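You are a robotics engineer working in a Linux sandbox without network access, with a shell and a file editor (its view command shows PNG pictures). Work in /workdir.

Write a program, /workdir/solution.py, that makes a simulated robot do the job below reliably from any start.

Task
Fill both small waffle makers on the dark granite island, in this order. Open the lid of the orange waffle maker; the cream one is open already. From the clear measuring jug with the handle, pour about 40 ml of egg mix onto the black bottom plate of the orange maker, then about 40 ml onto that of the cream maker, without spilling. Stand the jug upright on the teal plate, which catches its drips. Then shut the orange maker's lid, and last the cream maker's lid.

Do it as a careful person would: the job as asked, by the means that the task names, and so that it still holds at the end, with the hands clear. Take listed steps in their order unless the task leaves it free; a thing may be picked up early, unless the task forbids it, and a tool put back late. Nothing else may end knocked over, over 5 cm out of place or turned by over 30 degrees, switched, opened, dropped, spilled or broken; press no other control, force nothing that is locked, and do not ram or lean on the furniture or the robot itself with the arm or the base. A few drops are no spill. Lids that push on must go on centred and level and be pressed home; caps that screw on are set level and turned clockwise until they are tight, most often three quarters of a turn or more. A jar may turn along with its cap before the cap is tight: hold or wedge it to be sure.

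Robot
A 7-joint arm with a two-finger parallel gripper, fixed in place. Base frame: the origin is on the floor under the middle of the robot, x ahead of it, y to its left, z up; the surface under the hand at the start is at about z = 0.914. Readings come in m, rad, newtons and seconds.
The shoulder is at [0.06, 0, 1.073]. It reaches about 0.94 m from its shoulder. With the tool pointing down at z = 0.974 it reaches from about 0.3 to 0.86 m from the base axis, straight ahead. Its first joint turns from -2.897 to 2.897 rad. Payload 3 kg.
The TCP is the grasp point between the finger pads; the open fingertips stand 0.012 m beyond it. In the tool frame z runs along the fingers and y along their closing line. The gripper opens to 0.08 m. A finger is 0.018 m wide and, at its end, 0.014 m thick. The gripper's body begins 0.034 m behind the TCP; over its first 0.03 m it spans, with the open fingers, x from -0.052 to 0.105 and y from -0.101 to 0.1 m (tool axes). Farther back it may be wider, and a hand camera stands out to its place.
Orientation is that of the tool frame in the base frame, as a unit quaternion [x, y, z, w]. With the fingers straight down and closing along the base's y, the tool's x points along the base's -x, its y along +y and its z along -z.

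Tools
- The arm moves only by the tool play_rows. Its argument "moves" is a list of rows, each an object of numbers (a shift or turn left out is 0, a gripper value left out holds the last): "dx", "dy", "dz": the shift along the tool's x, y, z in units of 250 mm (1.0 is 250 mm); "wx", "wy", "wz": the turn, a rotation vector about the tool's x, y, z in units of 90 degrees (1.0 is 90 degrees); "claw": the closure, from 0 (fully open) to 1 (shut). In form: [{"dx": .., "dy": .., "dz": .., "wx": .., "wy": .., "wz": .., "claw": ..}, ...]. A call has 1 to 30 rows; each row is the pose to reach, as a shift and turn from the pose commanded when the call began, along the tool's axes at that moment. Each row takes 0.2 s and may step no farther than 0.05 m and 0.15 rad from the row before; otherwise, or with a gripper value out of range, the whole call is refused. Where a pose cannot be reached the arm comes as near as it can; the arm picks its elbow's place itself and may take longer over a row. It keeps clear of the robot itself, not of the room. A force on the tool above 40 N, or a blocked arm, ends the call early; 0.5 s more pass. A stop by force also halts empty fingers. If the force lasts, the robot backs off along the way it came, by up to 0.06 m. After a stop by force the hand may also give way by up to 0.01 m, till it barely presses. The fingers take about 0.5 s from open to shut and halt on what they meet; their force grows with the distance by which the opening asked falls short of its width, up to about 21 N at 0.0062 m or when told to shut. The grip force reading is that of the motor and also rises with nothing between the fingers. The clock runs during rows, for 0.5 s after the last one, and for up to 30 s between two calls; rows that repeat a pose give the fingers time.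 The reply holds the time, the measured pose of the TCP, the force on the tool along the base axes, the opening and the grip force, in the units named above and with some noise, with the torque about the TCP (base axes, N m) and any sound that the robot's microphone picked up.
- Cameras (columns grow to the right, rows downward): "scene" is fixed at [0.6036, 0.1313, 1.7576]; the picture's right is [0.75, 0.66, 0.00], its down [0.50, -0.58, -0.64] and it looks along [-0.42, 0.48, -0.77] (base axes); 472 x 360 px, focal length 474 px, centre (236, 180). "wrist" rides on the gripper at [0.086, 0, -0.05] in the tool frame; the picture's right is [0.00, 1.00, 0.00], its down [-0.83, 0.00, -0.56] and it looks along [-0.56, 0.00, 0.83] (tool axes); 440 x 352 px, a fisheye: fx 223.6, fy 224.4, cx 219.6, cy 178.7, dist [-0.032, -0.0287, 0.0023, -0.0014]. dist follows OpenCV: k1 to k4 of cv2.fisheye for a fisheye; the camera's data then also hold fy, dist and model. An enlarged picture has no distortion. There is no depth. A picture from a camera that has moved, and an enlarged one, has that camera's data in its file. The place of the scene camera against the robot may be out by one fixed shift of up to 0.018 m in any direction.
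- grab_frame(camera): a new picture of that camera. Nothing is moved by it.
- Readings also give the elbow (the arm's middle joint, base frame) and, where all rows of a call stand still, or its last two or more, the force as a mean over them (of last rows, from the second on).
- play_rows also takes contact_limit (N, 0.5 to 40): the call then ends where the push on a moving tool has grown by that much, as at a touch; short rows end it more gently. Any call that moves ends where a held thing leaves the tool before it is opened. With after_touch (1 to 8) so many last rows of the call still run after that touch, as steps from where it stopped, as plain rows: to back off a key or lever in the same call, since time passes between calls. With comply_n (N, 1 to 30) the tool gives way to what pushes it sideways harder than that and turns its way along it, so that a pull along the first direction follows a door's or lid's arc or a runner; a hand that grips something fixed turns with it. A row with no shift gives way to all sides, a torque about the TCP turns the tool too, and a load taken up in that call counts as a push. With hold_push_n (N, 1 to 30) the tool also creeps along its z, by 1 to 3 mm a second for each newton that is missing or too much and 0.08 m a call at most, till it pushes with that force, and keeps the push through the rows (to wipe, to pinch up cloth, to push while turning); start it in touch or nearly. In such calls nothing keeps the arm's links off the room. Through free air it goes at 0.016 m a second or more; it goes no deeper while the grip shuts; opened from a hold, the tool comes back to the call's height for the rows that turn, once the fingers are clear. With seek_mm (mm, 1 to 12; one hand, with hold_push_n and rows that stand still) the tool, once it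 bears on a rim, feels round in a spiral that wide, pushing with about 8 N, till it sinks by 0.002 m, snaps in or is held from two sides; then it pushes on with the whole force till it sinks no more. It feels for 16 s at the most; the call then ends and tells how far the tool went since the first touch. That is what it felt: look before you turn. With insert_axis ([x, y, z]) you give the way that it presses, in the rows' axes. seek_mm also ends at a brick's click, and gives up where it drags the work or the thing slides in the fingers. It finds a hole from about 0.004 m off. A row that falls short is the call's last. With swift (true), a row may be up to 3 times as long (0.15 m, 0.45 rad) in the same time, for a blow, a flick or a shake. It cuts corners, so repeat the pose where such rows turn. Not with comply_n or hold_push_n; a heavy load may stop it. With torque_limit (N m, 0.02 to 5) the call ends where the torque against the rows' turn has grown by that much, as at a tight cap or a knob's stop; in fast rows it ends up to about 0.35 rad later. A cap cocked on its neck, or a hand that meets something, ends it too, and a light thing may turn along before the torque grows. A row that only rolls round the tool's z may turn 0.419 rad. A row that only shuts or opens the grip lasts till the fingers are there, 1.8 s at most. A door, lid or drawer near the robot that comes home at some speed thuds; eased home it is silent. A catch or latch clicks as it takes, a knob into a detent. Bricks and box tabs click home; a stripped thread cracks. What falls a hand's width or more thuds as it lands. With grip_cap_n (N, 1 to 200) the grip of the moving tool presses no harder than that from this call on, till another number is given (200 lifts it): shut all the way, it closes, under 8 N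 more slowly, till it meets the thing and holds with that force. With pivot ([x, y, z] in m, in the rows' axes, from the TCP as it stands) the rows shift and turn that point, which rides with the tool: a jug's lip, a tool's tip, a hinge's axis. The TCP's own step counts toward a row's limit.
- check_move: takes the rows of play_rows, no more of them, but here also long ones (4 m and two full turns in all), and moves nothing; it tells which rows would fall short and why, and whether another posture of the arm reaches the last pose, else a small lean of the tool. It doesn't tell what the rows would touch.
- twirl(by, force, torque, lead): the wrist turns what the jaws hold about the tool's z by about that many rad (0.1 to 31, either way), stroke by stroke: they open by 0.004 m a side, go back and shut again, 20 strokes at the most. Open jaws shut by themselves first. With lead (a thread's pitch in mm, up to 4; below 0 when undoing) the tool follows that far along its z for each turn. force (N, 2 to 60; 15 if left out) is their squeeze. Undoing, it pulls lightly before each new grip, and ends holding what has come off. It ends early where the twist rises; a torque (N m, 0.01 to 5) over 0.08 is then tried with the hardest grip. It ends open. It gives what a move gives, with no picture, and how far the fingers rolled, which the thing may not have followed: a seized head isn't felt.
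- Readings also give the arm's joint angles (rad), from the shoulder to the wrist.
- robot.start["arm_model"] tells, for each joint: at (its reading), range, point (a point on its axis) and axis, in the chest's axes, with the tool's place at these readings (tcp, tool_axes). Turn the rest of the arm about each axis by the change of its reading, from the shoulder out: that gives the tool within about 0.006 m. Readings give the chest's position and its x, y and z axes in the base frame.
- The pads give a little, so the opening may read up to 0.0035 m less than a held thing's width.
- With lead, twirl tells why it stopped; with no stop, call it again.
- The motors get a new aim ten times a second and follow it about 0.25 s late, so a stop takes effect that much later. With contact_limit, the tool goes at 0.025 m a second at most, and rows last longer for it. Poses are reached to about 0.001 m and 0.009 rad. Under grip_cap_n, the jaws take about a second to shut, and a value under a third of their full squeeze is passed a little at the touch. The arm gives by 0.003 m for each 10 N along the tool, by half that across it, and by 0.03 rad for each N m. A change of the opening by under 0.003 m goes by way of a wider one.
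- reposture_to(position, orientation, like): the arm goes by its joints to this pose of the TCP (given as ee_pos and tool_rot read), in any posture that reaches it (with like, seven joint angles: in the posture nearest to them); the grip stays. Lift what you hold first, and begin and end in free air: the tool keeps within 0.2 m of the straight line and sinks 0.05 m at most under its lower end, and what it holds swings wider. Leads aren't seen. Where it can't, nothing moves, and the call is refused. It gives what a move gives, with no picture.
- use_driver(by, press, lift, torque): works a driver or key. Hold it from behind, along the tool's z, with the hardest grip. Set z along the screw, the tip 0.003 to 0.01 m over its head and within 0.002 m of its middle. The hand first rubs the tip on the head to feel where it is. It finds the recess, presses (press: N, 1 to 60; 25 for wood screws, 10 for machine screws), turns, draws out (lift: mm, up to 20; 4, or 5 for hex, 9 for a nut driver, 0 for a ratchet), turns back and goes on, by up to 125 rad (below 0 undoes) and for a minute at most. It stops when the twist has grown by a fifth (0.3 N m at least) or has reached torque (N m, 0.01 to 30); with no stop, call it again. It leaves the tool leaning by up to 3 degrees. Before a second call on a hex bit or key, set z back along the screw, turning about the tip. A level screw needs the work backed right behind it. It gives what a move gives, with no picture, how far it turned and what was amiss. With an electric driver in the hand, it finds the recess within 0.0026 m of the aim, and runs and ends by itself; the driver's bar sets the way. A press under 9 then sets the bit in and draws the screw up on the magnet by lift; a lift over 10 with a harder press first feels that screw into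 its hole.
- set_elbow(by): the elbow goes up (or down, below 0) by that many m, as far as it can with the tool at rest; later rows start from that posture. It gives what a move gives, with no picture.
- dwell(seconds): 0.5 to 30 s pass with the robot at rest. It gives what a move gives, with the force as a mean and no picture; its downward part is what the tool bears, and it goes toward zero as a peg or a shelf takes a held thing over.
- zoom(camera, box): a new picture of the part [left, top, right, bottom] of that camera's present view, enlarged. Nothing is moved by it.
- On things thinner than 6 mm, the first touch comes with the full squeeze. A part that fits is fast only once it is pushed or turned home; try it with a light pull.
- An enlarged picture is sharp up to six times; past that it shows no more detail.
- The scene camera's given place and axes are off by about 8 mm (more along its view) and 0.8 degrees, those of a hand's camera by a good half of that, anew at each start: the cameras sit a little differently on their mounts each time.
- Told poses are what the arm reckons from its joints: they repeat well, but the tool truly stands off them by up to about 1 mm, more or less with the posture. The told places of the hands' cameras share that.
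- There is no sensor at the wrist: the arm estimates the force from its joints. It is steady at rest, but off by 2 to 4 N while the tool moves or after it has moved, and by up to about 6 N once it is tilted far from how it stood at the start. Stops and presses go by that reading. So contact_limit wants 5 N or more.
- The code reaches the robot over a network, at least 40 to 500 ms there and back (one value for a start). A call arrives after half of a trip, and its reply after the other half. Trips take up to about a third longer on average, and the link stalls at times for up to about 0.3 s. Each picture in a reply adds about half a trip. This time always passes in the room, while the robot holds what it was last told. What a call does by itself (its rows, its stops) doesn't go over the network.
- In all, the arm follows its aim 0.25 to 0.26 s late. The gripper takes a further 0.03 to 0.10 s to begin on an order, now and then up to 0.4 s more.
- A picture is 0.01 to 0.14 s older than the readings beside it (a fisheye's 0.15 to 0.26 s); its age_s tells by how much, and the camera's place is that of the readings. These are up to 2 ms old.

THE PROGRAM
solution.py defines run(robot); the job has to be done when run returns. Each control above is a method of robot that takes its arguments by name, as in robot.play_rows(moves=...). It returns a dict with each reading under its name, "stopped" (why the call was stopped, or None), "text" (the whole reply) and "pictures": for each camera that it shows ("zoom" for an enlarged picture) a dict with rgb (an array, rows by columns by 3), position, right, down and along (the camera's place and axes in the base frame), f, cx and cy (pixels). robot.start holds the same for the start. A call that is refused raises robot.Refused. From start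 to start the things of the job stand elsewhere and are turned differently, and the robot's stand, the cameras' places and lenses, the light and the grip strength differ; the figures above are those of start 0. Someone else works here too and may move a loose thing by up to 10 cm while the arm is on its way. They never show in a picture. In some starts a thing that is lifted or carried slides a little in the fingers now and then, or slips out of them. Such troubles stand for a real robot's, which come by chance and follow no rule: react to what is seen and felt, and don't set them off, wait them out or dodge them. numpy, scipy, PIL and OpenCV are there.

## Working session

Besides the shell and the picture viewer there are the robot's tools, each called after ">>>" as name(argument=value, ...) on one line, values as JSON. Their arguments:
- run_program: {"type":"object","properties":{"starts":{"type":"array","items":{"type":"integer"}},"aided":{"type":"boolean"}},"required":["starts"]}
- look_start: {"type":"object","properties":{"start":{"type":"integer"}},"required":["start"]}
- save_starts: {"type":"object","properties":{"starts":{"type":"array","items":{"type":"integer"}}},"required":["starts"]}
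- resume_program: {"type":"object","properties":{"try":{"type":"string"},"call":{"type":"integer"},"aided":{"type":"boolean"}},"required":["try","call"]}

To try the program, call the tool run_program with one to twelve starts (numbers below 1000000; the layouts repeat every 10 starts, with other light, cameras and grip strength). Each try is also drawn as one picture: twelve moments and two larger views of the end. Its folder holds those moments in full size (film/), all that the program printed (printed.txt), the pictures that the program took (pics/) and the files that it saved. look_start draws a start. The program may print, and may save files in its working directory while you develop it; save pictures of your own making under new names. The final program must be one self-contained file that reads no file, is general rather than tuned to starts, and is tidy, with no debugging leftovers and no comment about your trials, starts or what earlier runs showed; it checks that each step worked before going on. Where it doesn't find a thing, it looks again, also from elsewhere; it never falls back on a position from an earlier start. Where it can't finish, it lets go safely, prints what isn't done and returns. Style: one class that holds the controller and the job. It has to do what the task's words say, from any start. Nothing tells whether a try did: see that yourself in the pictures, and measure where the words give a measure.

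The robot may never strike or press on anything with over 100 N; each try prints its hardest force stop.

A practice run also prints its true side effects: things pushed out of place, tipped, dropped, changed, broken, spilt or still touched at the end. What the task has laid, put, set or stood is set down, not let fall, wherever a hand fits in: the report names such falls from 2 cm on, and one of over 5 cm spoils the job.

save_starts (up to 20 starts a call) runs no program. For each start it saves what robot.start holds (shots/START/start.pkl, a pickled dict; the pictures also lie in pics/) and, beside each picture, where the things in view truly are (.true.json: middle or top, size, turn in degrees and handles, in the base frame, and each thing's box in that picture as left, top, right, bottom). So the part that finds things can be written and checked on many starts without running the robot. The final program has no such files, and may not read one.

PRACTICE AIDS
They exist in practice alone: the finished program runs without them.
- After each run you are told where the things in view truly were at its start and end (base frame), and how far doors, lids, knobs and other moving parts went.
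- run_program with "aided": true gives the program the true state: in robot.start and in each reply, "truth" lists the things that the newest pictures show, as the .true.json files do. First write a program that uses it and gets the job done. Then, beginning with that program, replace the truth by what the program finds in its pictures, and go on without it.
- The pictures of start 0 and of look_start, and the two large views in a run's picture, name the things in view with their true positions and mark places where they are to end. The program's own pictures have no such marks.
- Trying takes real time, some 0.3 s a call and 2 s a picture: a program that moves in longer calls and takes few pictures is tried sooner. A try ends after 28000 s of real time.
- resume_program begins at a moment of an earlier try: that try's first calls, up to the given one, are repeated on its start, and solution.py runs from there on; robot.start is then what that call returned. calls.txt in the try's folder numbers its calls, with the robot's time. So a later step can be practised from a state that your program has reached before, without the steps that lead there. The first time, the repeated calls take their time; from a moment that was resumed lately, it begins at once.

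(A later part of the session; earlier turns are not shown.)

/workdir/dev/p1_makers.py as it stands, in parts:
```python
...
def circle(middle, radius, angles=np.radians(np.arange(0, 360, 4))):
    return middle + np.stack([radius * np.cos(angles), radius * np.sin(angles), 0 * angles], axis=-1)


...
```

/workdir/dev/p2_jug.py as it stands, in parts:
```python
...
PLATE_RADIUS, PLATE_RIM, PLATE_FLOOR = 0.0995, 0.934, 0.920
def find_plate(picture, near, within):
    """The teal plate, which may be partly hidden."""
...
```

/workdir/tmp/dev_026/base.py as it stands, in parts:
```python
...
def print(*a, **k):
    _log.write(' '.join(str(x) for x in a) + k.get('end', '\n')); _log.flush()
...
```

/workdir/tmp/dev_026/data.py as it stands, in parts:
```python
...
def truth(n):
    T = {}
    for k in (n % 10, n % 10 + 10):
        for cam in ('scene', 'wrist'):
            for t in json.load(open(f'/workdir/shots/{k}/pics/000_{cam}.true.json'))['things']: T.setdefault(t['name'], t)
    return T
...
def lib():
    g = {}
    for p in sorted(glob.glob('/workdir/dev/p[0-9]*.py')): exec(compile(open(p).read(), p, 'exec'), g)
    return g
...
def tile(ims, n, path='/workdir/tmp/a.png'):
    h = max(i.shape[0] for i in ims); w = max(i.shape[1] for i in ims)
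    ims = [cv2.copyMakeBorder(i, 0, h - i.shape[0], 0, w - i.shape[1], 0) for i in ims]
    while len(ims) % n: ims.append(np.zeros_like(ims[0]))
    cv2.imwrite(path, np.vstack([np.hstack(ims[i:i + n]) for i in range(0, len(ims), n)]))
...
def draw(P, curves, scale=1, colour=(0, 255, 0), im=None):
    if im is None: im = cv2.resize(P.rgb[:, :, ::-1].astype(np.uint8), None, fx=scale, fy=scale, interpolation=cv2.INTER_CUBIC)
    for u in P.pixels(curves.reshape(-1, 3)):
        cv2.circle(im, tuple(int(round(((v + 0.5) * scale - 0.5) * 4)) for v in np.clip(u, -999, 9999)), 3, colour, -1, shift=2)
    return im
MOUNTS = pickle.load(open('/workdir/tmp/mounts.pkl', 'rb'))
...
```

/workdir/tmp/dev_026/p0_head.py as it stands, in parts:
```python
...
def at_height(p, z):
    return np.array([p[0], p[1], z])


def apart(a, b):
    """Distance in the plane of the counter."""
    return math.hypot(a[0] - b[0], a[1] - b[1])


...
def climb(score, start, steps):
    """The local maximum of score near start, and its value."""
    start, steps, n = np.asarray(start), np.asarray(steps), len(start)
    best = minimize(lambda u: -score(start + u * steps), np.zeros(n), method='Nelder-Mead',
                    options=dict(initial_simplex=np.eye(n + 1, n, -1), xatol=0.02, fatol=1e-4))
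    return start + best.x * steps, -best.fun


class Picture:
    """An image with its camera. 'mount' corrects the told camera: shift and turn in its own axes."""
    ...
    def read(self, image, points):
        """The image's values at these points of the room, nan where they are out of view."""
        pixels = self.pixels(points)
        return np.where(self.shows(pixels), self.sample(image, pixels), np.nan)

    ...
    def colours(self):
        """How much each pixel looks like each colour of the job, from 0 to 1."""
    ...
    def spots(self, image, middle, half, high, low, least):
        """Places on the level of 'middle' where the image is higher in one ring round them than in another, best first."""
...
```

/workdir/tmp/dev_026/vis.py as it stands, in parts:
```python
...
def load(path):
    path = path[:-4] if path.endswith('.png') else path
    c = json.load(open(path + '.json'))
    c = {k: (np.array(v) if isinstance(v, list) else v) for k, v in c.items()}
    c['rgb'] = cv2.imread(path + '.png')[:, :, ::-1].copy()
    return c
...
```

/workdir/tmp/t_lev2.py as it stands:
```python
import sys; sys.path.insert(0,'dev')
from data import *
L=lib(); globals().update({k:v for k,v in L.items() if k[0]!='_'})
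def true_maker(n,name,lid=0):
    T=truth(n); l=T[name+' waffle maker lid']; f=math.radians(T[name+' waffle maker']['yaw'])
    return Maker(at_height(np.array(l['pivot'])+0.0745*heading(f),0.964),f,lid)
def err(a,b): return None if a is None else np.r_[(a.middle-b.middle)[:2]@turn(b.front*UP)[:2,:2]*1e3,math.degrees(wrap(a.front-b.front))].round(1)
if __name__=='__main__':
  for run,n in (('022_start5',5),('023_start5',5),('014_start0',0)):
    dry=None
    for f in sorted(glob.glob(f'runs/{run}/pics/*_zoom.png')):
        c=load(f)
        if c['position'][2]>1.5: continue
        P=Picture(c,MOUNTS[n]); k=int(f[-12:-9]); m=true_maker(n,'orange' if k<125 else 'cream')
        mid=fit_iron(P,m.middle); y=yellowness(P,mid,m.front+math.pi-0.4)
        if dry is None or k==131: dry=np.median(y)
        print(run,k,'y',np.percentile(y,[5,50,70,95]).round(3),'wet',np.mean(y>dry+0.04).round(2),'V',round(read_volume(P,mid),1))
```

```bash
cd /workdir; cat dev/p1_makers.py dev/p2_jug.py
```

```text
# A waffle maker: the middle of its black plate's edge, the bearing of its handle, the opening of its lid.
Maker = namedtuple('Maker', 'middle front lid')
SHUT, OPEN = 0.0, rad(102)
HINGE = np.array([-0.0745, 0, 0.002])
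LID_RINGS = [(0.0588, 0.004), (0.0597, 0.022), (0.050, 0.032)]
LID_LEGS, LID_LEGS_WIDTH = np.array([0.069, 0, 0.016]), 0.05
BASE_APOTHEM, IRON_EDGE, IRON_TOP, IRON_FLOOR = 0.0575, 0.0535, 0.964, 0.956
WELL_RADIUS, WELL_TAPER, WELL_VOLUME, ML_PER_METRE = 0.0498, 0.07, 58.5, 7760


def circle(middle, radius, angles=np.radians(np.arange(0, 360, 4))):
    return middle + np.stack([radius * np.cos(angles), radius * np.sin(angles), 0 * angles], axis=-1)


def octagon(middle, apothem, front, per_side=9):
    angles = (np.arange(8 * per_side) / per_side - 0.5) * math.pi / 4
    return circle(middle, apothem / np.cos((angles + math.pi / 8) % (math.pi / 4) - math.pi / 8), angles + front)


def on_lid(maker, points):
    """Where points of the lid stand. They are given for the shut lid, from the maker's middle, with x to its front."""
    swung = HINGE + (np.asarray(points) - HINGE) @ turn([0, -maker.lid, 0]).T
    return maker.middle + swung @ turn(maker.front * UP).T


def lid_outline(picture, colour, maker):
    """How well the lid's outline bounds its colour in the picture, from 0 to 1."""
    rays = on_lid(maker, np.concatenate([octagon(z * UP, apothem, 0, 1) for apothem, z in LID_RINGS])) - picture.eye
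    sight = rays.mean(axis=0)
    corners = rays * (sight @ sight) / (rays @ sight)[:, None]
    across = np.linalg.svd(sight[None])[2][1:]
    hull = corners[cv2.convexHull((corners @ across.T).astype(np.float32), returnPoints=False)[:, 0]]
    sides = np.roll(hull, -1, axis=0) - hull
    outward = np.cross(sides, sight)
    outward *= (np.sign(np.sum(outward * (hull - sight), axis=1)) / np.linalg.norm(outward, axis=1))[:, None]
    edge = picture.eye + hull + np.linspace(0.1, 0.9, 6)[:, None, None] * sides
    gaps = np.array([0.0005, 0.0012, 0.002, 0.003])[:, None, None, None] * outward
    step = picture.read(picture.colours[colour], edge - gaps) - picture.read(picture.colours[colour], edge + gaps)
    return np.average(np.nan_to_num(step).mean(axis=(0, 1)), weights=np.linalg.norm(sides, axis=1))


def fit_lid(picture, colour, maker):
    """The maker near the given one whose lid fits the picture best, and how well it fits."""
    def placed(v):
        return Maker(at_height(v, IRON_TOP), v[2], maker.lid)

    best, score = climb(lambda v: lid_outline(picture, colour, placed(v)),
                        [*maker.middle[:2], maker.front], [0.002, 0.002, 0.04])
    return placed(best), score


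def find_shut_maker(picture, colour, near, within):
    """A shut maker seen from above. The vents on its lid lie toward the hinge."""
    image = picture.colours[colour]
    vents = [[x, y, 0.032] for x in np.arange(-0.036, -0.004, 0.001) for y in np.arange(-0.03, 0.031, 0.005)]
    for spot in picture.spots(image, at_height(near, 0.99), within, (0, 0.055), (0.065, 0.08), 0.3)[:3]:
        maker, score = max((fit_lid(picture, colour, Maker(spot, rad(front), SHUT)) for front in (0, 15, 30)),
                           key=lambda fit: fit[1])
        if score > 0.45:
            turned = [maker._replace(front=wrap(maker.front + k * math.pi / 4)) for k in range(8)]
            return min(turned, key=lambda m: np.nanmean(picture.read(image, on_lid(m, vents))))
    return None


def fit_iron(picture, near):
    """The middle of a black waffle plate close to 'near', by its edge against the grey base, or None."""
    def contrast(v):
        centre = at_height(v, IRON_TOP)
        step = (picture.read(picture.shade, circle(centre, IRON_EDGE + gap))
                - picture.read(picture.shade, circle(centre, IRON_EDGE - gap)))
        return np.mean(np.clip(np.nan_to_num(step), -0.5, 0.5))

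    middle = near[:2]
    for gap in (0.002, 0.001):
        middle, score = climb(contrast, middle, [gap, gap])
    return at_height(middle, IRON_TOP) if score > 0.13 else None


def find_open_maker(picture, colour, near, within):
    """An open maker seen from above: a black plate in a grey octagon, with a lid of this colour standing behind it."""
    image = np.minimum(picture.shade, math.log(150))
    grain = picture.grain(1.2)
    turns = np.radians(np.arange(0, 45, 0.25))
    for spot in picture.spots(image, at_height(near, IRON_TOP), within, (0.054, 0.058), (0.044, 0.052), 0.05)[:10]:
        middle = fit_iron(picture, spot)
        if middle is None:
            continue
        side = max(turns, key=lambda front: picture.follows(grain, octagon(middle, BASE_APOTHEM, front)))
        maker = max((Maker(middle, wrap(side + k * math.pi / 4), OPEN) for k in range(8)),
                    key=lambda m: lid_outline(picture, colour, m))
        fitted, score = fit_lid(picture, colour, maker)
        if score > 0.25 and apart(fitted.middle, middle) < 0.02:
            return maker
    return None


def pour_side(maker):
    """The bearing of the spout in pouring: toward the hinge, a little askew to pass the maker's neighbours."""
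    return maker.front + math.pi - 0.4


def yellowness(picture, maker):
    """The hue, cell by cell, of that half of a waffle plate which the pouring jug leaves in view."""
    middle = at_height(maker.middle, IRON_FLOOR)
    image, seen, places = picture.plan(smooth(picture.rgb, 1.5), middle, 0.043, 0.001)
    offsets = places - middle
    cells = image[seen & (np.linalg.norm(offsets, axis=-1) < 0.043) & (offsets @ heading(pour_side(maker)) > 0)]
    return (cells[:, 1] - cells[:, 2]) / (cells[:, 1] + 10)


def fit_edge(picture, outline, start, reaches):
    """Fit an outline to an edge in the picture, to a fraction of a pixel.

    'outline' gives, for the lengths that are fitted, points and their directions toward the edge's dark side.
    Returns those lengths and the share of the points that agree.
    """
    image, values = smooth(picture.grey, 0.6), np.array(start)
    for reach in reaches:
        points, darkward = outline(values)
        steps = np.arange(-reach - 0.001, reach + 0.001, 1e-4)
        profiles = picture.read(image, points[:, None] + steps[:, None] * darkward[:, None])
        fall = np.nan_to_num(-ndimage.gaussian_filter1d(profiles, 3, axis=1, order=1))
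        rows, best = np.arange(len(points)), 10 + fall[:, 10:-10].argmax(axis=1)
        before, peak, after = (fall[rows, best + k] for k in (-1, 0, 1))
        clear = (peak > np.maximum(before, after)) & (peak > 0.2 * np.percentile(peak, 75))
        edge = points + (steps[best] + 1e-4 * clear * peak_shift(before, peak, after))[:, None] * darkward

        def misses(v):
            return clear * np.sum((edge - outline(v)[0]) * darkward, axis=1) / 1e-4

        for loss in ('soft_l1', 'cauchy'):
            values = least_squares(misses, values, loss=loss, x_scale=1e-3).x
    return values, np.mean(clear & (np.abs(misses(values)) < 2))


def read_volume(picture, maker):
    """The ml at rest on a waffle plate (below 0 on a dry one), or None where no clear level shows.

    The lower the liquid stands in the well, the smaller its disc looks within the maker's octagon, and the more
    it seems shifted toward the camera. Both signs have to agree.
    """
    away = bearing(maker.middle - picture.eye)
    ahead = heading(away)[:2]
    sides = np.repeat(maker.front + np.radians([0, 45, -45, 90, -90, 135, -135]), 30)
    along = np.resize(np.linspace(-0.019, 0.019, 30), len(sides))[:, None]

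    def arc(toward, sign):
        outward = circle(np.zeros(3), 1, toward + np.radians(np.arange(-105, 106)))
        return lambda v: (at_height(v, IRON_TOP) + v[2] * outward, sign * outward)

    def base(v):
        outward = circle(np.zeros(3), 1, sides + v[3] / BASE_APOTHEM)
        return at_height(v, IRON_TOP) + v[2] * outward + along * np.cross(UP, outward), outward

    ring, _ = fit_edge(picture, arc(away + math.pi, -1), [*maker.middle[:2], IRON_EDGE], (0.003, 0.0015, 0.0008))
    start = [*(ring[:2] - 0.0005 * ahead), ring[2] * BASE_APOTHEM / IRON_EDGE, 0]
    (*middle, apothem, _), base_share = fit_edge(picture, base, start, (0.0007, 0.0005))
    scale = apothem / BASE_APOTHEM
    (*centre, radius), disc_share = fit_edge(picture, arc(away, 1), [*(middle - 0.001 * ahead), 0.049 * scale], (0.003, 0.001))
    height, shift = (picture.eye[2] - IRON_TOP) / scale, np.subtract(middle, centre) @ ahead
    by_shift = height * shift / (apart(middle, picture.eye) - shift)
    by_size = (WELL_RADIUS - radius / scale) / (radius / scale / height + WELL_TAPER)
    if min(base_share, disc_share) < 0.45 or abs(by_shift - by_size) > 0.0008:
        return None
    return WELL_VOLUME - ML_PER_METRE * (by_shift + by_size) / 2


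Plate = namedtuple('Plate', 'middle')
PLATE_RADIUS, PLATE_RIM, PLATE_FLOOR = 0.0995, 0.934, 0.920


def find_plate(picture, near, within):
    """The teal plate, which may be partly hidden."""
    image = picture.colours['teal']

    def bounded(v):
        centre = at_height(v, PLATE_RIM)
        return np.mean([np.nan_to_num(picture.read(image, circle(centre, PLATE_RADIUS - gap))
                                      - picture.read(image, circle(centre, PLATE_RADIUS + gap)))
                        for gap in (0.001, 0.0025, 0.005, 0.008)])

    for spot in picture.spots(image, at_height(near, PLATE_RIM), within, (0.05, 0.095), (0.105, 0.12), 0.25)[:2]:
        middle, score = climb(bounded, spot[:2], [0.005, 0.005])
        if score > 0.3:
            return Plate(at_height(middle, PLATE_FLOOR))
    return None


# The standing jug: the middle of its foot and the bearing of its handle.
# Its points are given from that middle, with x toward the handle.
Jug = namedtuple('Jug', 'middle handle')
PINCH, LIP, TOE = np.array([0.091, 0, 0.118]), np.array([-0.069, 0, 0.144]), np.array([-0.049, 0, 0])
RIM_RADIUS, HANDLE_WIDTH, EGG_DEPTH = 0.058, 0.022, 0.02
FROM_SPOUT = np.radians(np.arange(-180, 180, 3))
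SPOUT = np.exp(-(FROM_SPOUT / 0.32) ** 2)
RIM = circle((LIP[2] + 0.002 * SPOUT[:, None]) * UP, RIM_RADIUS + 0.012 * SPOUT, FROM_SPOUT + math.pi)
BOTTOM = circle(0.008 * UP, 0.048)
HANDLE_TOP = np.array([[x, side * 0.0108, 0.132] for side in (1, -1) for x in np.linspace(0.054, 0.088, 18)[::side]])


def yolk_spots(picture, near, within):
    """Where a jug may stand, on the level of 'near', by the yellow specks of the egg mix."""
    spots = picture.spots(picture.colours['yolk'], near + EGG_DEPTH * UP, within, (0, 0.022), (0.04, 0.06), 0.02)
    return [spot - EGG_DEPTH * UP for spot in spots[:3]]


def fit_jug(picture, near):
    """An upright jug within 3 cm of 'near', by its rim and its handle, or None."""
    def likeness(grain, middle, handle):
        rim, top = (picture.follows(grain, middle + curve @ turn(handle * UP).T) for curve in (RIM, HANDLE_TOP))
        return 0.8 * rim + 0.2 * top

    coarse, fine = picture.grain(2.5), picture.grain(1.3)
    _, _, places = picture.plan(picture.grey, near, 0.03, 0.002)
    places = places.reshape(-1, 1, 3)
    places = places[np.argsort(-picture.follows(coarse, circle(places + LIP[2] * UP, RIM_RADIUS)))[:25]]
    starts = []
    for handle in np.radians(np.arange(0, 360, 3)):
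        scores = likeness(coarse, places, handle)
        starts.append((scores.max(), [*places[scores.argmax(), 0, :2], handle]))
    best, score = max((climb(lambda v: likeness(fine, at_height(v, near[2]), v[2]), start, [0.001, 0.001, 0.02])
                       for _, start in sorted(starts, reverse=True)[:8]), key=lambda fit: fit[1])
    return Jug(at_height(best, near[2]), wrap(best[2])) if score > 0.3 else None


class Hold(namedtuple('Hold', 'swing out up')):
    """The jug in the fingers: its tilt when they point straight down, and the place of the pinch on it."""

    def in_tool(self, points):
        c, s = math.cos(self.swing), math.sin(self.swing)
        return (points - [self.out, 0, self.up]) @ np.array([[-c, 0, -s], [0, 1, 0], [s, 0, -c]])

    def is_sound(self):
        """Whether the pads lie well on the handle's corner."""
        return 0.079 < self.out < 0.106 and self.up < 0.134 and self.out + self.up < 0.234 and self.swing < rad(110)


def fit_hold(picture, position, axes, expected, leeway):
    """The hold within 'leeway' rad of the expected one, by the jug's rim, or None.

    Seen from straight above, the rim hardly tells the jug's tilt; there its bottom and its handle count too.
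    """
    def likeness(grain, holds, stride):
        rim, bottom, handle = (picture.follows(grain, position + np.array([Hold(*hold).in_tool(curve[::stride]) for hold in holds]) @ axes.T)
                               for curve in (RIM, BOTTOM, HANDLE_TOP))
        return rim + (np.array(holds)[:, 0] < rad(45)) * (0.6 * bottom + 0.3 * handle)

    coarse, fine = picture.grain(3.5), picture.grain(1.6)
    slides = np.arange(-0.01, 0.027, 0.002)
    holds = [(expected.swing + swing, expected.out + out, expected.up + up)
             for swing in np.arange(-leeway, leeway, rad(1.5)) for out in slides for up in slides]
    best, score = max((climb(lambda v: likeness(fine, [v], 1)[0], holds[k], [0.015, 0.001, 0.001])
                       for k in np.argsort(-likeness(coarse, holds, 2))[:8]), key=lambda fit: fit[1])
    return Hold(*best) if score > 0.33 else None
```

```bash
cd /workdir; cat dev/data.py; ls runs tmp
```

```text
import sys, glob, json, time
sys.path.insert(0, '/workdir/dev')
import vis
from vis import load
import numpy as np
def truth(n):
    T = {}
    for k in (n % 10, n % 10 + 10):
        for cam in ('scene', 'wrist'):
            for t in json.load(open(f'/workdir/shots/{k}/pics/000_{cam}.true.json'))['things']: T.setdefault(t['name'], t)
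    return T
def pics(run, kind):
    return [load(p) for p in sorted(glob.glob(f'/workdir/runs/{run}/pics/*_{kind}.png'))]
def lib():
    g = {}
    for p in sorted(glob.glob('/workdir/dev/p[0-9]*.py')): exec(compile(open(p).read(), p, 'exec'), g)
    return g
import cv2, math, pickle
def grid_view(P, o, ex, ey, xr, yr, res, gain=1.0, grid=0.01):
    xs = np.arange(xr[0], xr[1] - 1e-9, res); ys = np.arange(yr[1], yr[0] + 1e-9, -res)
    X = np.asarray(o) + xs[None, :, None] * np.asarray(ex) + ys[:, None, None] * np.asarray(ey)
    u = P.pixels(X).astype(np.float32)
    im = (cv2.remap(P.rgb[:, :, ::-1].copy(), u[..., 0], u[..., 1], cv2.INTER_CUBIC) * gain).clip(0, 255).astype(np.uint8)
    if grid:
        for x in np.arange(math.ceil(xr[0] / grid), xr[1] / grid):
            for y in np.arange(math.ceil(yr[0] / grid), yr[1] / grid):
                px = (int(round((x * grid - xr[0]) / res)), int(round((yr[1] - y * grid) / res)))
                cv2.circle(im, px, 2 if (x % 5 == 0 and y % 5 == 0) else 1, (0, 255, 0) if (x % 5 == 0 or y % 5 == 0) else (255, 255, 0), -1)
            cv2.putText(im, '%d' % round(x * grid * 100), (int((x * grid - xr[0]) / res) - 5, 12), 0, 0.4, (0, 255, 255), 1)
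        for y in np.arange(math.ceil(yr[0] / grid), yr[1] / grid):
            cv2.putText(im, '%d' % round(y * grid * 100), (2, int((yr[1] - y * grid) / res) + 4), 0, 0.4, (0, 255, 255), 1)
    return im
def tile(ims, n, path='/workdir/tmp/a.png'):
    h = max(i.shape[0] for i in ims); w = max(i.shape[1] for i in ims)
    ims = [cv2.copyMakeBorder(i, 0, h - i.shape[0], 0, w - i.shape[1], 0) for i in ims]
    while len(ims) % n: ims.append(np.zeros_like(ims[0]))
    cv2.imwrite(path, np.vstack([np.hstack(ims[i:i + n]) for i in range(0, len(ims), n)]))
from scipy.spatial.transform import Rotation as Rot
def start(n): return pickle.load(open(f'/workdir/shots/{n}/start.pkl', 'rb'))
def tool_of(n, c):
    s = start(n); w = s['pictures']['wrist']; R0 = Rot.from_quat(s['tool_rot']).as_matrix()
    A0 = np.column_stack([w['right'], w['down'], w['along']]); A = np.column_stack([c['right'], c['down'], c['along']])
    R = Rot.from_matrix(A @ A0.T @ R0).as_matrix()
    return c['position'] - R @ R0.T @ (np.array(w['position']) - s['ee_pos']), R
def draw(P, curves, scale=1, colour=(0, 255, 0), im=None):
    if im is None: im = cv2.resize(P.rgb[:, :, ::-1].astype(np.uint8), None, fx=scale, fy=scale, interpolation=cv2.INTER_CUBIC)
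    for u in P.pixels(curves.reshape(-1, 3)):
        cv2.circle(im, tuple(int(round(((v + 0.5) * scale - 0.5) * 4)) for v in np.clip(u, -999, 9999)), 3, colour, -1, shift=2)
    return im
MOUNTS = pickle.load(open('/workdir/tmp/mounts.pkl', 'rb'))
def plot(series, xr, yr, w=1000, h=130, title=''):
    im = np.full((h, w, 3), 255, np.uint8); cols = [(200,0,0),(0,140,0),(0,0,220),(0,150,200),(160,0,160),(80,80,80)]
    cv2.line(im, (0, int(h * yr[1] / (yr[1] - yr[0]))), (w, int(h * yr[1] / (yr[1] - yr[0]))), (200, 200, 200), 1); cv2.line(im, (0, 0), (w, 0), (0, 0, 0), 1)
    for k, (x, y) in enumerate(series):
        for a, b in zip(x, y):
            if np.isfinite(b): cv2.circle(im, (int((a - xr[0]) / (xr[1] - xr[0]) * w), int(np.clip((yr[1] - b) / (yr[1] - yr[0]), -1, 2) * h)), 1, cols[k % 6], -1)
    cv2.putText(im, title, (4, 14), 0, 0.45, (0, 0, 0), 1); return im
runs:
002_start0
003_start1
004_start9
005_start9
006_start9
007_start9
008_start9
009_start0
009_start1
009_start2
009_start3
009_start4
009_start5
009_start6
009_start7
009_start8
009_start9
010_start11
011_start11
012_start0
013_start0
014_start0
015_start0
016_start0
016_start7
016_start8
017_start7
018_start7
019_start7
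020_start1
020_start2
020_start3
020_start4
020_start5
020_start7
020_start8
020_start9
021_start5
022_start5
023_start5
024_start5
025_start5
026_start10
026_start11
026_start12
026_start13
026_start14
026_start15
026_start16
026_start17
026_start18
026_start19

tmp:
a.png
b.png
dev_026
hold2.py
hold3.py
hold4.py
jug1.py
jug2.py
jug3.py
lev.py
lev2.py
lev3.py
lev4.py
lev5.py
lev6.py
lev7.py
lev8.py
m_scene.png
m_wrist.png
mont.py
mounts.pkl
r1.py
r2.py
r3.py
r4.py
sol_025.py
t1.py
t_cal.py
t_col.py
t_find.py
t_hold.py
t_lev.py
t_lev2.py
t_lid.py
t_rim.py
t_wet.py
tile.py
vol.py
```

```bash
cd /workdir; cat tmp/lev.py | head -40; ls runs/025_start5/pics | tail -30; grep -n "park_jug\|stand_jug\|find_plate" runs/025_start5/log.txt; ls runs/020_start1/pics | tail -30
```

```text
import sys; sys.path.insert(0,'dev'); sys.path.insert(0,'tmp')
from t_lev2 import *
import re, ast
def mount_of(run):
    for l in open(f'runs/{run}/log.txt'):
        if l.startswith('STATE'):
            return np.array(ast.literal_eval(l.split(' ',2)[2])['mount'])
TRUE={12:38,13:51,14:36,15:18,16:48,17:36}
def views(n):
    run=f'026_start{n}'; M=mount_of(run)
    fs=sorted(glob.glob(f'runs/{run}/pics/*_zoom.png'))[-4:]
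    return [Picture(load(f),M) for f in fs]
if __name__=='__main__':
    ims=[]
    for n in (15,14,12,13):
        for P in views(n)[:3]:
            ims.append(cv2.resize(P.rgb[:,:,::-1].astype(np.uint8),(440,440)))
            print(n,P.size,P.focal,P.eye)
    tile(ims,3)
229_zoom.json
229_zoom.png
232_zoom.json
232_zoom.png
237_zoom.json
237_zoom.png
240_zoom.json
240_zoom.png
249_zoom.json
249_zoom.png
251_zoom.json
251_zoom.png
260_zoom.json
260_zoom.png
265_wrist.json
265_wrist.png
270_zoom.json
270_zoom.png
283_wrist.json
283_wrist.png
289_wrist.json
289_wrist.png
304_wrist.json
304_wrist.png
308_wrist.json
308_wrist.png
314_wrist.json
314_wrist.png
328_wrist.json
328_wrist.png
3:[20 26s] find_plate Plate(0.2183,0.7112) 
4:[20 26s] find_plate Plate(0.2215,0.6899) 
6:[20 26s] find_plate Plate(0.2207,0.6900) 
7:[20 26s] find_plate Plate(0.2225,0.6909) 
103:[225 322s] > park_jug (.)
105:[229 327s] find_plate Plate(0.2194,0.6938) 
106:[229 327s] > stand_jug (. [0.2194 0.6938 0.92  ] 1.340)
091_wrist.json
091_wrist.png
092_zoom.json
092_zoom.png
103_wrist.json
103_wrist.png
107_wrist.json
107_wrist.png
110_wrist.json
110_wrist.png
115_wrist.json
115_wrist.png
119_wrist.json
119_wrist.png
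122_wrist.json
122_wrist.png
128_wrist.json
128_wrist.png
131_wrist.json
131_wrist.png
139_wrist.json
139_wrist.png
142_wrist.json
142_wrist.png
146_wrist.json
146_wrist.png
153_wrist.json
153_wrist.png
156_wrist.json
156_wrist.png
```

```bash
cd /workdir; cat > tmp/pl1.py <<'E'
import sys; sys.path.insert(0,'dev')
from data import *
g=lib(); globals().update({k:v for k,v in g.items() if not k.startswith('__')})
ims=[]
for n in (1,2,3,4,5,7,9):
    T=truth(n); pl=[t for k,t in T.items() if 'plate' in k and 'teal' in k]
    c=np.array(pl[0]['centre'])
    fs=sorted(glob.glob(f'runs/020_start{n}/pics/*_wrist.png'))
    for f in fs[-9:]:
        P=Picture(load(f),MOUNTS[n])
        if apart(P.eye,c)<0.25 and P.eye[2]<1.35:
            r=find_plate(P,at_height(c,PLATE_FLOOR),0.3)
            print(n,f[-14:],P.eye.round(3),None if r is None else ((r.middle-c)[:2]*1e3).round(1))
            if n in (1,2,4) : ims.append(draw(P,circle(at_height(c,PLATE_RIM),PLATE_RADIUS)[::3]))
tile(ims,3)
E
python3 tmp/pl1.py
```

```text
Traceback (most recent call last):
  File "/workdir/tmp/pl1.py", line 7, in <module>
    c=np.array(pl[0]['centre'])
               ~~^^^
IndexError: list index out of range
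```

```bash
cd /workdir; python3 -c "
import sys; sys.path.insert(0,'dev')
from data import *
for k,t in truth(1).items(): print(k,t)
"
```

```text
orange waffle maker lid {'name': 'orange waffle maker lid', 'centre': [0.698, 0.027, 0.981], 'handles': [[0.617, 0.014, 0.98]], 'moves': 'turns', 'axis': [-0.16, 0.99, 0.0], 'pivot': [0.771, 0.039, 0.966], 'now': -0.0, 'shut_open': [0.0, 102.0], 'box': [255, 278, 355, 348]}
measuring jug {'name': 'measuring jug', 'centre': [0.393, 0.244, 0.986], 'size': [0.173, 0.12, 0.145], 'yaw': 135.0, 'tilt': 0, 'foot_top_z': [0.914, 1.059], 'handles': [[0.336, 0.301, 0.994]], 'box': [125, 149, 190, 239]}
orange waffle maker {'name': 'orange waffle maker', 'centre': [0.71, 0.029, 0.942], 'size': [0.145, 0.122, 0.057], 'yaw': -171.0, 'tilt': 0, 'foot_top_z': [0.914, 0.971], 'box': [269, 305, 353, 359]}
cream waffle maker {'name': 'cream waffle maker', 'centre': [0.683, 0.159, 0.943], 'size': [0.145, 0.122, 0.057], 'yaw': -165.0, 'tilt': 0, 'foot_top_z': [0.914, 0.971], 'box': [260, 225, 336, 287]}
side plate {'name': 'side plate', 'centre': [0.769, 0.436, 0.924], 'size': [0.2, 0.197, 0.02], 'yaw': 50.0, 'tilt': 0, 'foot_top_z': [0.914, 0.934], 'box': [297, 131, 386, 193]}
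cream waffle maker lid {'name': 'cream waffle maker lid', 'centre': [0.773, 0.183, 1.035], 'handles': [[0.788, 0.187, 1.116]], 'moves': 'turns', 'axis': [-0.26, 0.97, 0.0], 'pivot': [0.743, 0.175, 0.966], 'now': 102.0, 'shut_open': [0.0, 102.0], 'box': [327, 182, 377, 257]}
green pinch bowl {'name': 'green pinch bowl', 'centre': [0.548, 0.195, 0.935], 'size': [0.081, 0.079, 0.043], 'yaw': 135.0, 'tilt': 0, 'foot_top_z': [0.914, 0.957], 'box': [211, 214, 252, 252]}
```

```bash
cd /workdir; sed -i "s/if 'plate' in k and 'teal' in k/if k=='side plate'/" tmp/pl1.py; python3 tmp/pl1.py
```

```text
1 /119_wrist.png [0.749 0.42  1.131] [-0.9 -2.1]
1 /122_wrist.png [0.732 0.41  1.184] [-2. -2.]
2 /119_wrist.png [0.191 0.799 1.141] [ 0.1 -1.9]
2 /122_wrist.png [0.186 0.773 1.192] [-0.3 -2.3]
3 /120_wrist.png [0.206 0.818 1.128] [-0.1 -1.1]
3 /124_wrist.png [0.203 0.793 1.18 ] [-0.4 -1.8]
4 /124_wrist.png [0.217 0.664 1.138] [ 0.7 -1.5]
4 /127_wrist.png [0.211 0.641 1.19 ] [ 0.6 -1.5]
5 /121_wrist.png [0.212 0.647 1.139] [ 0.5 -2.7]
5 /124_wrist.png [0.205 0.615 1.187] [ 0.8 -3.2]
5 /148_wrist.png [0.366 0.493 1.193] [ 3.1 -3.1]
7 /122_wrist.png [0.686 0.432 1.123] [-2.7 -0.7]
7 /125_wrist.png [0.664 0.417 1.174] [-2.3 -2.1]
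9 /121_wrist.png [0.209 0.646 1.125] [-0.  -1.9]
9 /124_wrist.png [0.2   0.612 1.172] [-0.1 -2.4]
9 /148_wrist.png [0.373 0.499 1.182] [ 3.  -1.7]
```

View /workdir/tmp/a.png

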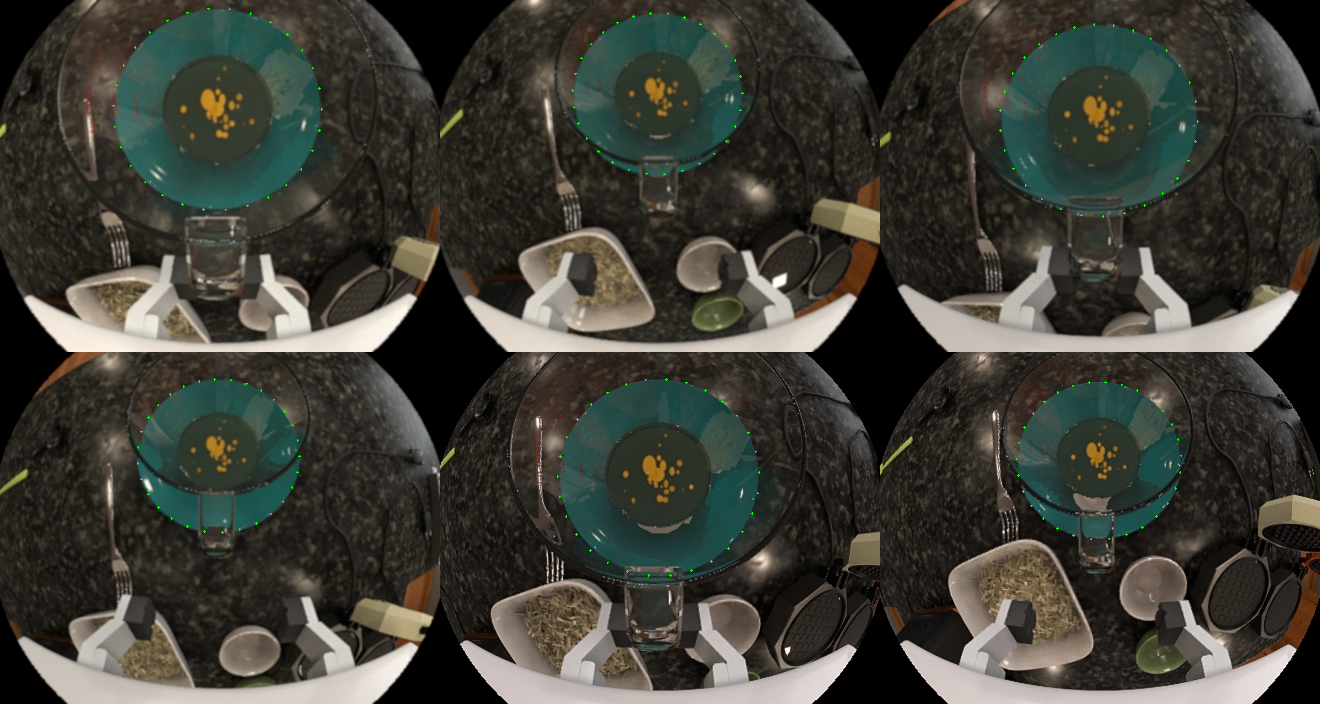

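```bash
cd /workdir; cat > tmp/pl1.py <<'E'
import sys; sys.path.insert(0,'dev')
from data import *
g=lib(); globals().update({k:v for k,v in g.items() if not k.startswith('__')})
ims=[]
for n in (1,2,3,4,5,7,9):
    T=truth(n); c=np.array(T['side plate']['centre'])
    fs=sorted(glob.glob(f'runs/020_start{n}/pics/*_wrist.png'))
    for f in fs[-13:-9]:
        P=Picture(load(f),MOUNTS[n])
        if 1:
            r=find_plate(P,at_height(c,PLATE_FLOOR),0.3)
            print(n,f[-14:],P.eye.round(3),round(apart(P.eye,c),3),None if r is None else ((r.middle-c)[:2]*1e3).round(1))
            if n in (1,2,4) : ims.append(cv2.resize(draw(P,circle(at_height(c,PLATE_RIM),PLATE_RADIUS)[::3]),None,fx=0.8,fy=0.8))
tile(ims,4)
E
python3 tmp/pl1.py
```

```text
1 /103_wrist.png [0.597 0.162 1.292] 0.323 [-4.6 -4.6]
1 /107_wrist.png [0.626 0.346 1.305] 0.169 [-0.6  1.3]
1 /110_wrist.png [0.819 0.465 1.275] 0.057 [-1.6 -1.6]
1 /115_wrist.png [0.819 0.465 1.197] 0.057 [-1.8 -1.4]
2 /104_wrist.png [0.249 0.482 1.303] 0.363 [-0.3 -6.3]
2 /107_wrist.png [0.168 0.662 1.314] 0.18 [-0.7  1.2]
2 /111_wrist.png [0.203 0.883 1.284] 0.044 [ 1.1 -1.9]
2 /115_wrist.png [0.204 0.882 1.206] 0.043 [ 0.3 -1.8]
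3 /105_wrist.png [0.242 0.533 1.293] 0.326 [-0.2 -2.8]
3 /108_wrist.png [0.18  0.677 1.302] 0.184 [-0.2  1.2]
3 /112_wrist.png [0.219 0.899 1.273] 0.041 None
3 /116_wrist.png [0.221 0.9   1.195] 0.042 [ 0.1 -1.5]
4 /109_wrist.png [0.303 0.433 1.297] 0.275 [ 1.1 -0.6]
4 /112_wrist.png [0.184 0.524 1.308] 0.175 [-0.1  2.3]
4 /116_wrist.png [0.233 0.743 1.28 ] 0.05 None
4 /120_wrist.png [0.235 0.743 1.202] 0.05 [ 0.9 -1.4]
5 /106_wrist.png [0.289 0.424 1.303] 0.28 [ 1.9 -4. ]
5 /109_wrist.png [0.179 0.503 1.311] 0.196 [-0.  -0.3]
5 /113_wrist.png [0.228 0.725 1.278] 0.031 None
5 /117_wrist.png [0.229 0.722 1.2  ] 0.029 [ 1.1 -2.9]
7 /107_wrist.png [0.504 0.17  1.287] 0.364 [-4.  -3.4]
7 /110_wrist.png [0.566 0.349 1.298] 0.193 [-0.5  0.8]
7 /114_wrist.png [0.753 0.482 1.265] 0.036 None
7 /118_wrist.png [0.751 0.479 1.188] 0.033 [-2.  -1.3]
9 /106_wrist.png [0.283 0.425 1.291] 0.277 [ 1.4 -2.9]
9 /109_wrist.png [0.177 0.507 1.299] 0.193 [0.4 1.1]
9 /113_wrist.png [0.225 0.725 1.267] 0.031 None
9 /117_wrist.png [0.227 0.726 1.189] 0.032 [ 0.4 -1.8]
```

View /workdir/tmp/a.png

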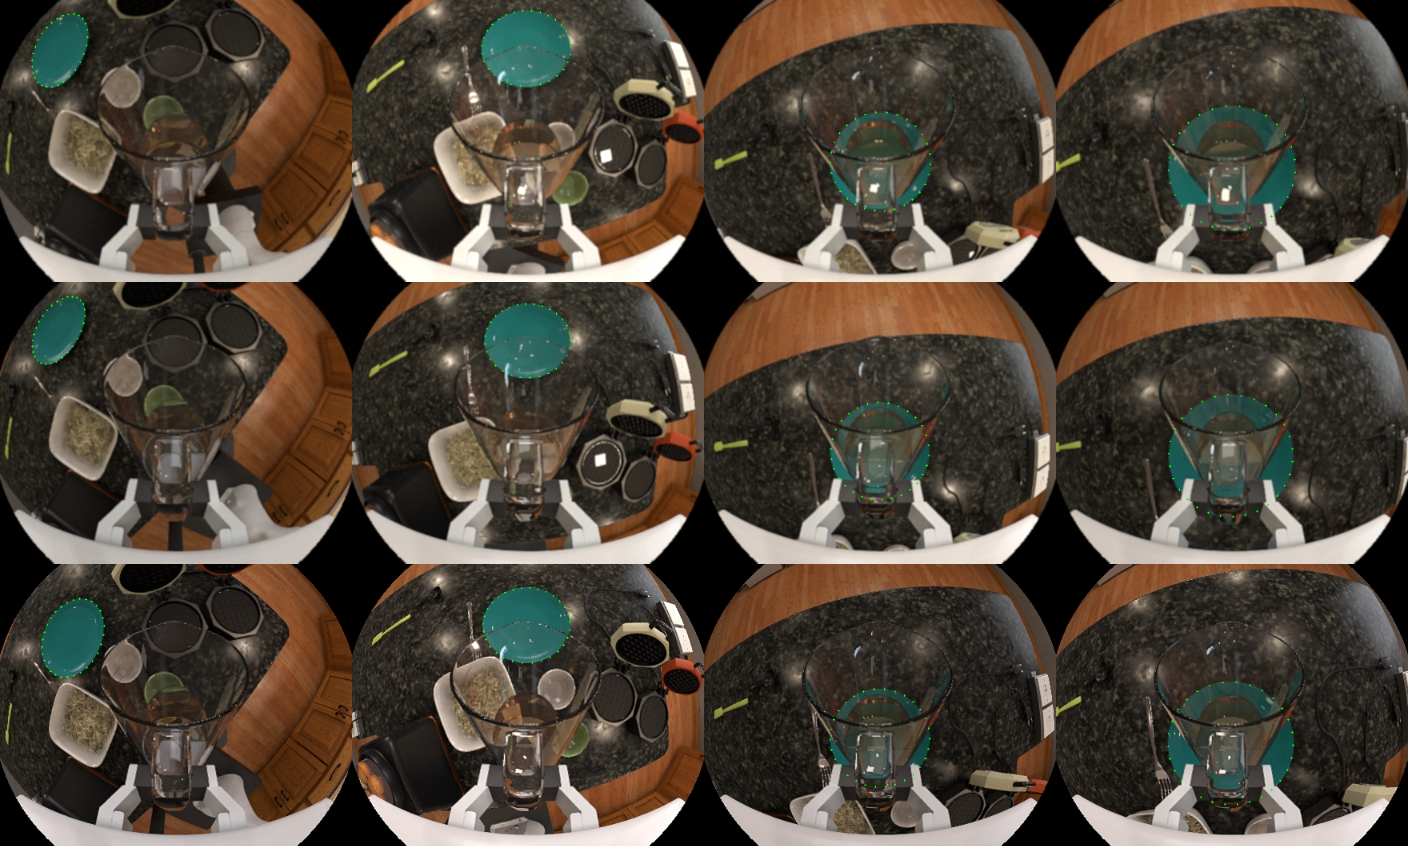

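```bash
cd /workdir; cat > tmp/pl2.py <<'E'
import sys; sys.path.insert(0,'dev')
from data import *
g=lib(); globals().update({k:v for k,v in g.items() if not k.startswith('__')})
for n in (1,2,3,4,5,7,9):
    T=truth(n); c=np.array(T['side plate']['centre'])
    fs=sorted(glob.glob(f'runs/020_start{n}/pics/*_wrist.png'))
    for f in fs[-11:-9]:
        picture=P=Picture(load(f),MOUNTS[n])
        image = picture.colours['teal']
        def bounded(v):
            centre = at_height(v, PLATE_RIM)
            return np.mean([np.nan_to_num(picture.read(image, circle(centre, PLATE_RADIUS - gap))
                                      - picture.read(image, circle(centre, PLATE_RADIUS + gap)))
                        for gap in (0.001, 0.0025, 0.005, 0.008)])
        out=[]
        for off in ([0,0],[0.008,0.0],[0.03,0],[0,0.03],[0,-0.03],[0.06,0.03]):
            m,s=climb(bounded,c[:2]+off,[0.005,0.005]); out.append((round(apart(m,c)*1e3),round(s,2)))
        sp=picture.spots(image, at_height(c, PLATE_RIM), 0.3, (0.07, 0.095), (0.105, 0.12), 0.1)
        print(n,f[-14:],out,[round(apart(s,c)*1e3) for s in sp])
E
python3 tmp/pl2.py
```

```text
1 /110_wrist.png [(2, np.float64(0.54)), (2, np.float64(0.54)), (27, np.float64(0.11)), (35, np.float64(0.09)), (66, np.float64(0.01)), (65, np.float64(0.01))] [2, 165, 170, 44]
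1 /115_wrist.png [(2, np.float64(0.51)), (2, np.float64(0.51)), (30, np.float64(0.1)), (2, np.float64(0.51)), (2, np.float64(0.51)), (80, np.float64(0.05))] [6, 149, 147, 158, 122, 70, 68, 63, 126, 160]
2 /111_wrist.png [(2, np.float64(0.41)), (2, np.float64(0.41)), (39, np.float64(0.04)), (2, np.float64(0.41)), (38, np.float64(0.05)), (69, np.float64(0.05))] [6, 166]
2 /115_wrist.png [(2, np.float64(0.5)), (2, np.float64(0.5)), (2, np.float64(0.5)), (37, np.float64(0.14)), (2, np.float64(0.5)), (51, np.float64(0.07))] [4, 157, 162, 136, 124, 126, 120, 78, 117]
3 /112_wrist.png [(1, np.float64(0.37)), (1, np.float64(0.37)), (38, np.float64(0.1)), (1, np.float64(0.37)), (27, np.float64(0.08)), (78, np.float64(0.05))] [6, 50]
3 /116_wrist.png [(1, np.float64(0.48)), (1, np.float64(0.48)), (1, np.float64(0.48)), (38, np.float64(0.14)), (42, np.float64(0.05)), (57, np.float64(0.1))] [5, 160, 160, 110, 119, 80, 122, 149]
4 /116_wrist.png [(2, np.float64(0.42)), (2, np.float64(0.42)), (39, np.float64(0.04)), (2, np.float64(0.42)), (33, np.float64(0.03)), (73, np.float64(0.05))] [6, 52, 169, 162]
4 /120_wrist.png [(2, np.float64(0.47)), (2, np.float64(0.47)), (34, np.float64(0.12)), (29, np.float64(0.13)), (29, np.float64(0.03)), (65, np.float64(0.05))] [6, 157, 78, 158, 133, 130, 121, 76, 101]
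5 /113_wrist.png [(3, np.float64(0.25)), (3, np.float64(0.25)), (40, np.float64(0.02)), (38, np.float64(0.06)), (23, np.float64(0.04)), (74, np.float64(0.02))] [11]
5 /117_wrist.png [(3, np.float64(0.58)), (3, np.float64(0.58)), (3, np.float64(0.58)), (3, np.float64(0.58)), (25, np.float64(0.06)), (60, np.float64(0.06))] [0, 162, 74, 83, 165, 126, 126]
7 /114_wrist.png [(2, np.float64(0.29)), (2, np.float64(0.29)), (31, np.float64(0.1)), (30, np.float64(0.1)), (31, np.float64(0.1)), (64, np.float64(-0.01))] [9, 115]
7 /118_wrist.png [(2, np.float64(0.46)), (2, np.float64(0.46)), (42, np.float64(0.07)), (31, np.float64(0.04)), (2, np.float64(0.46)), (41, np.float64(0.13))] [4, 160, 162, 108, 100, 156]
9 /113_wrist.png [(1, np.float64(0.19)), (1, np.float64(0.19)), (46, np.float64(0.03)), (31, np.float64(0.11)), (15, np.float64(0.05)), (73, np.float64(0.01))] [10]
9 /117_wrist.png [(2, np.float64(0.54)), (2, np.float64(0.54)), (35, np.float64(0.03)), (28, np.float64(0.07)), (28, np.float64(0.07)), (58, np.float64(0.07))] [2, 164, 164, 88, 128, 87, 123]
```

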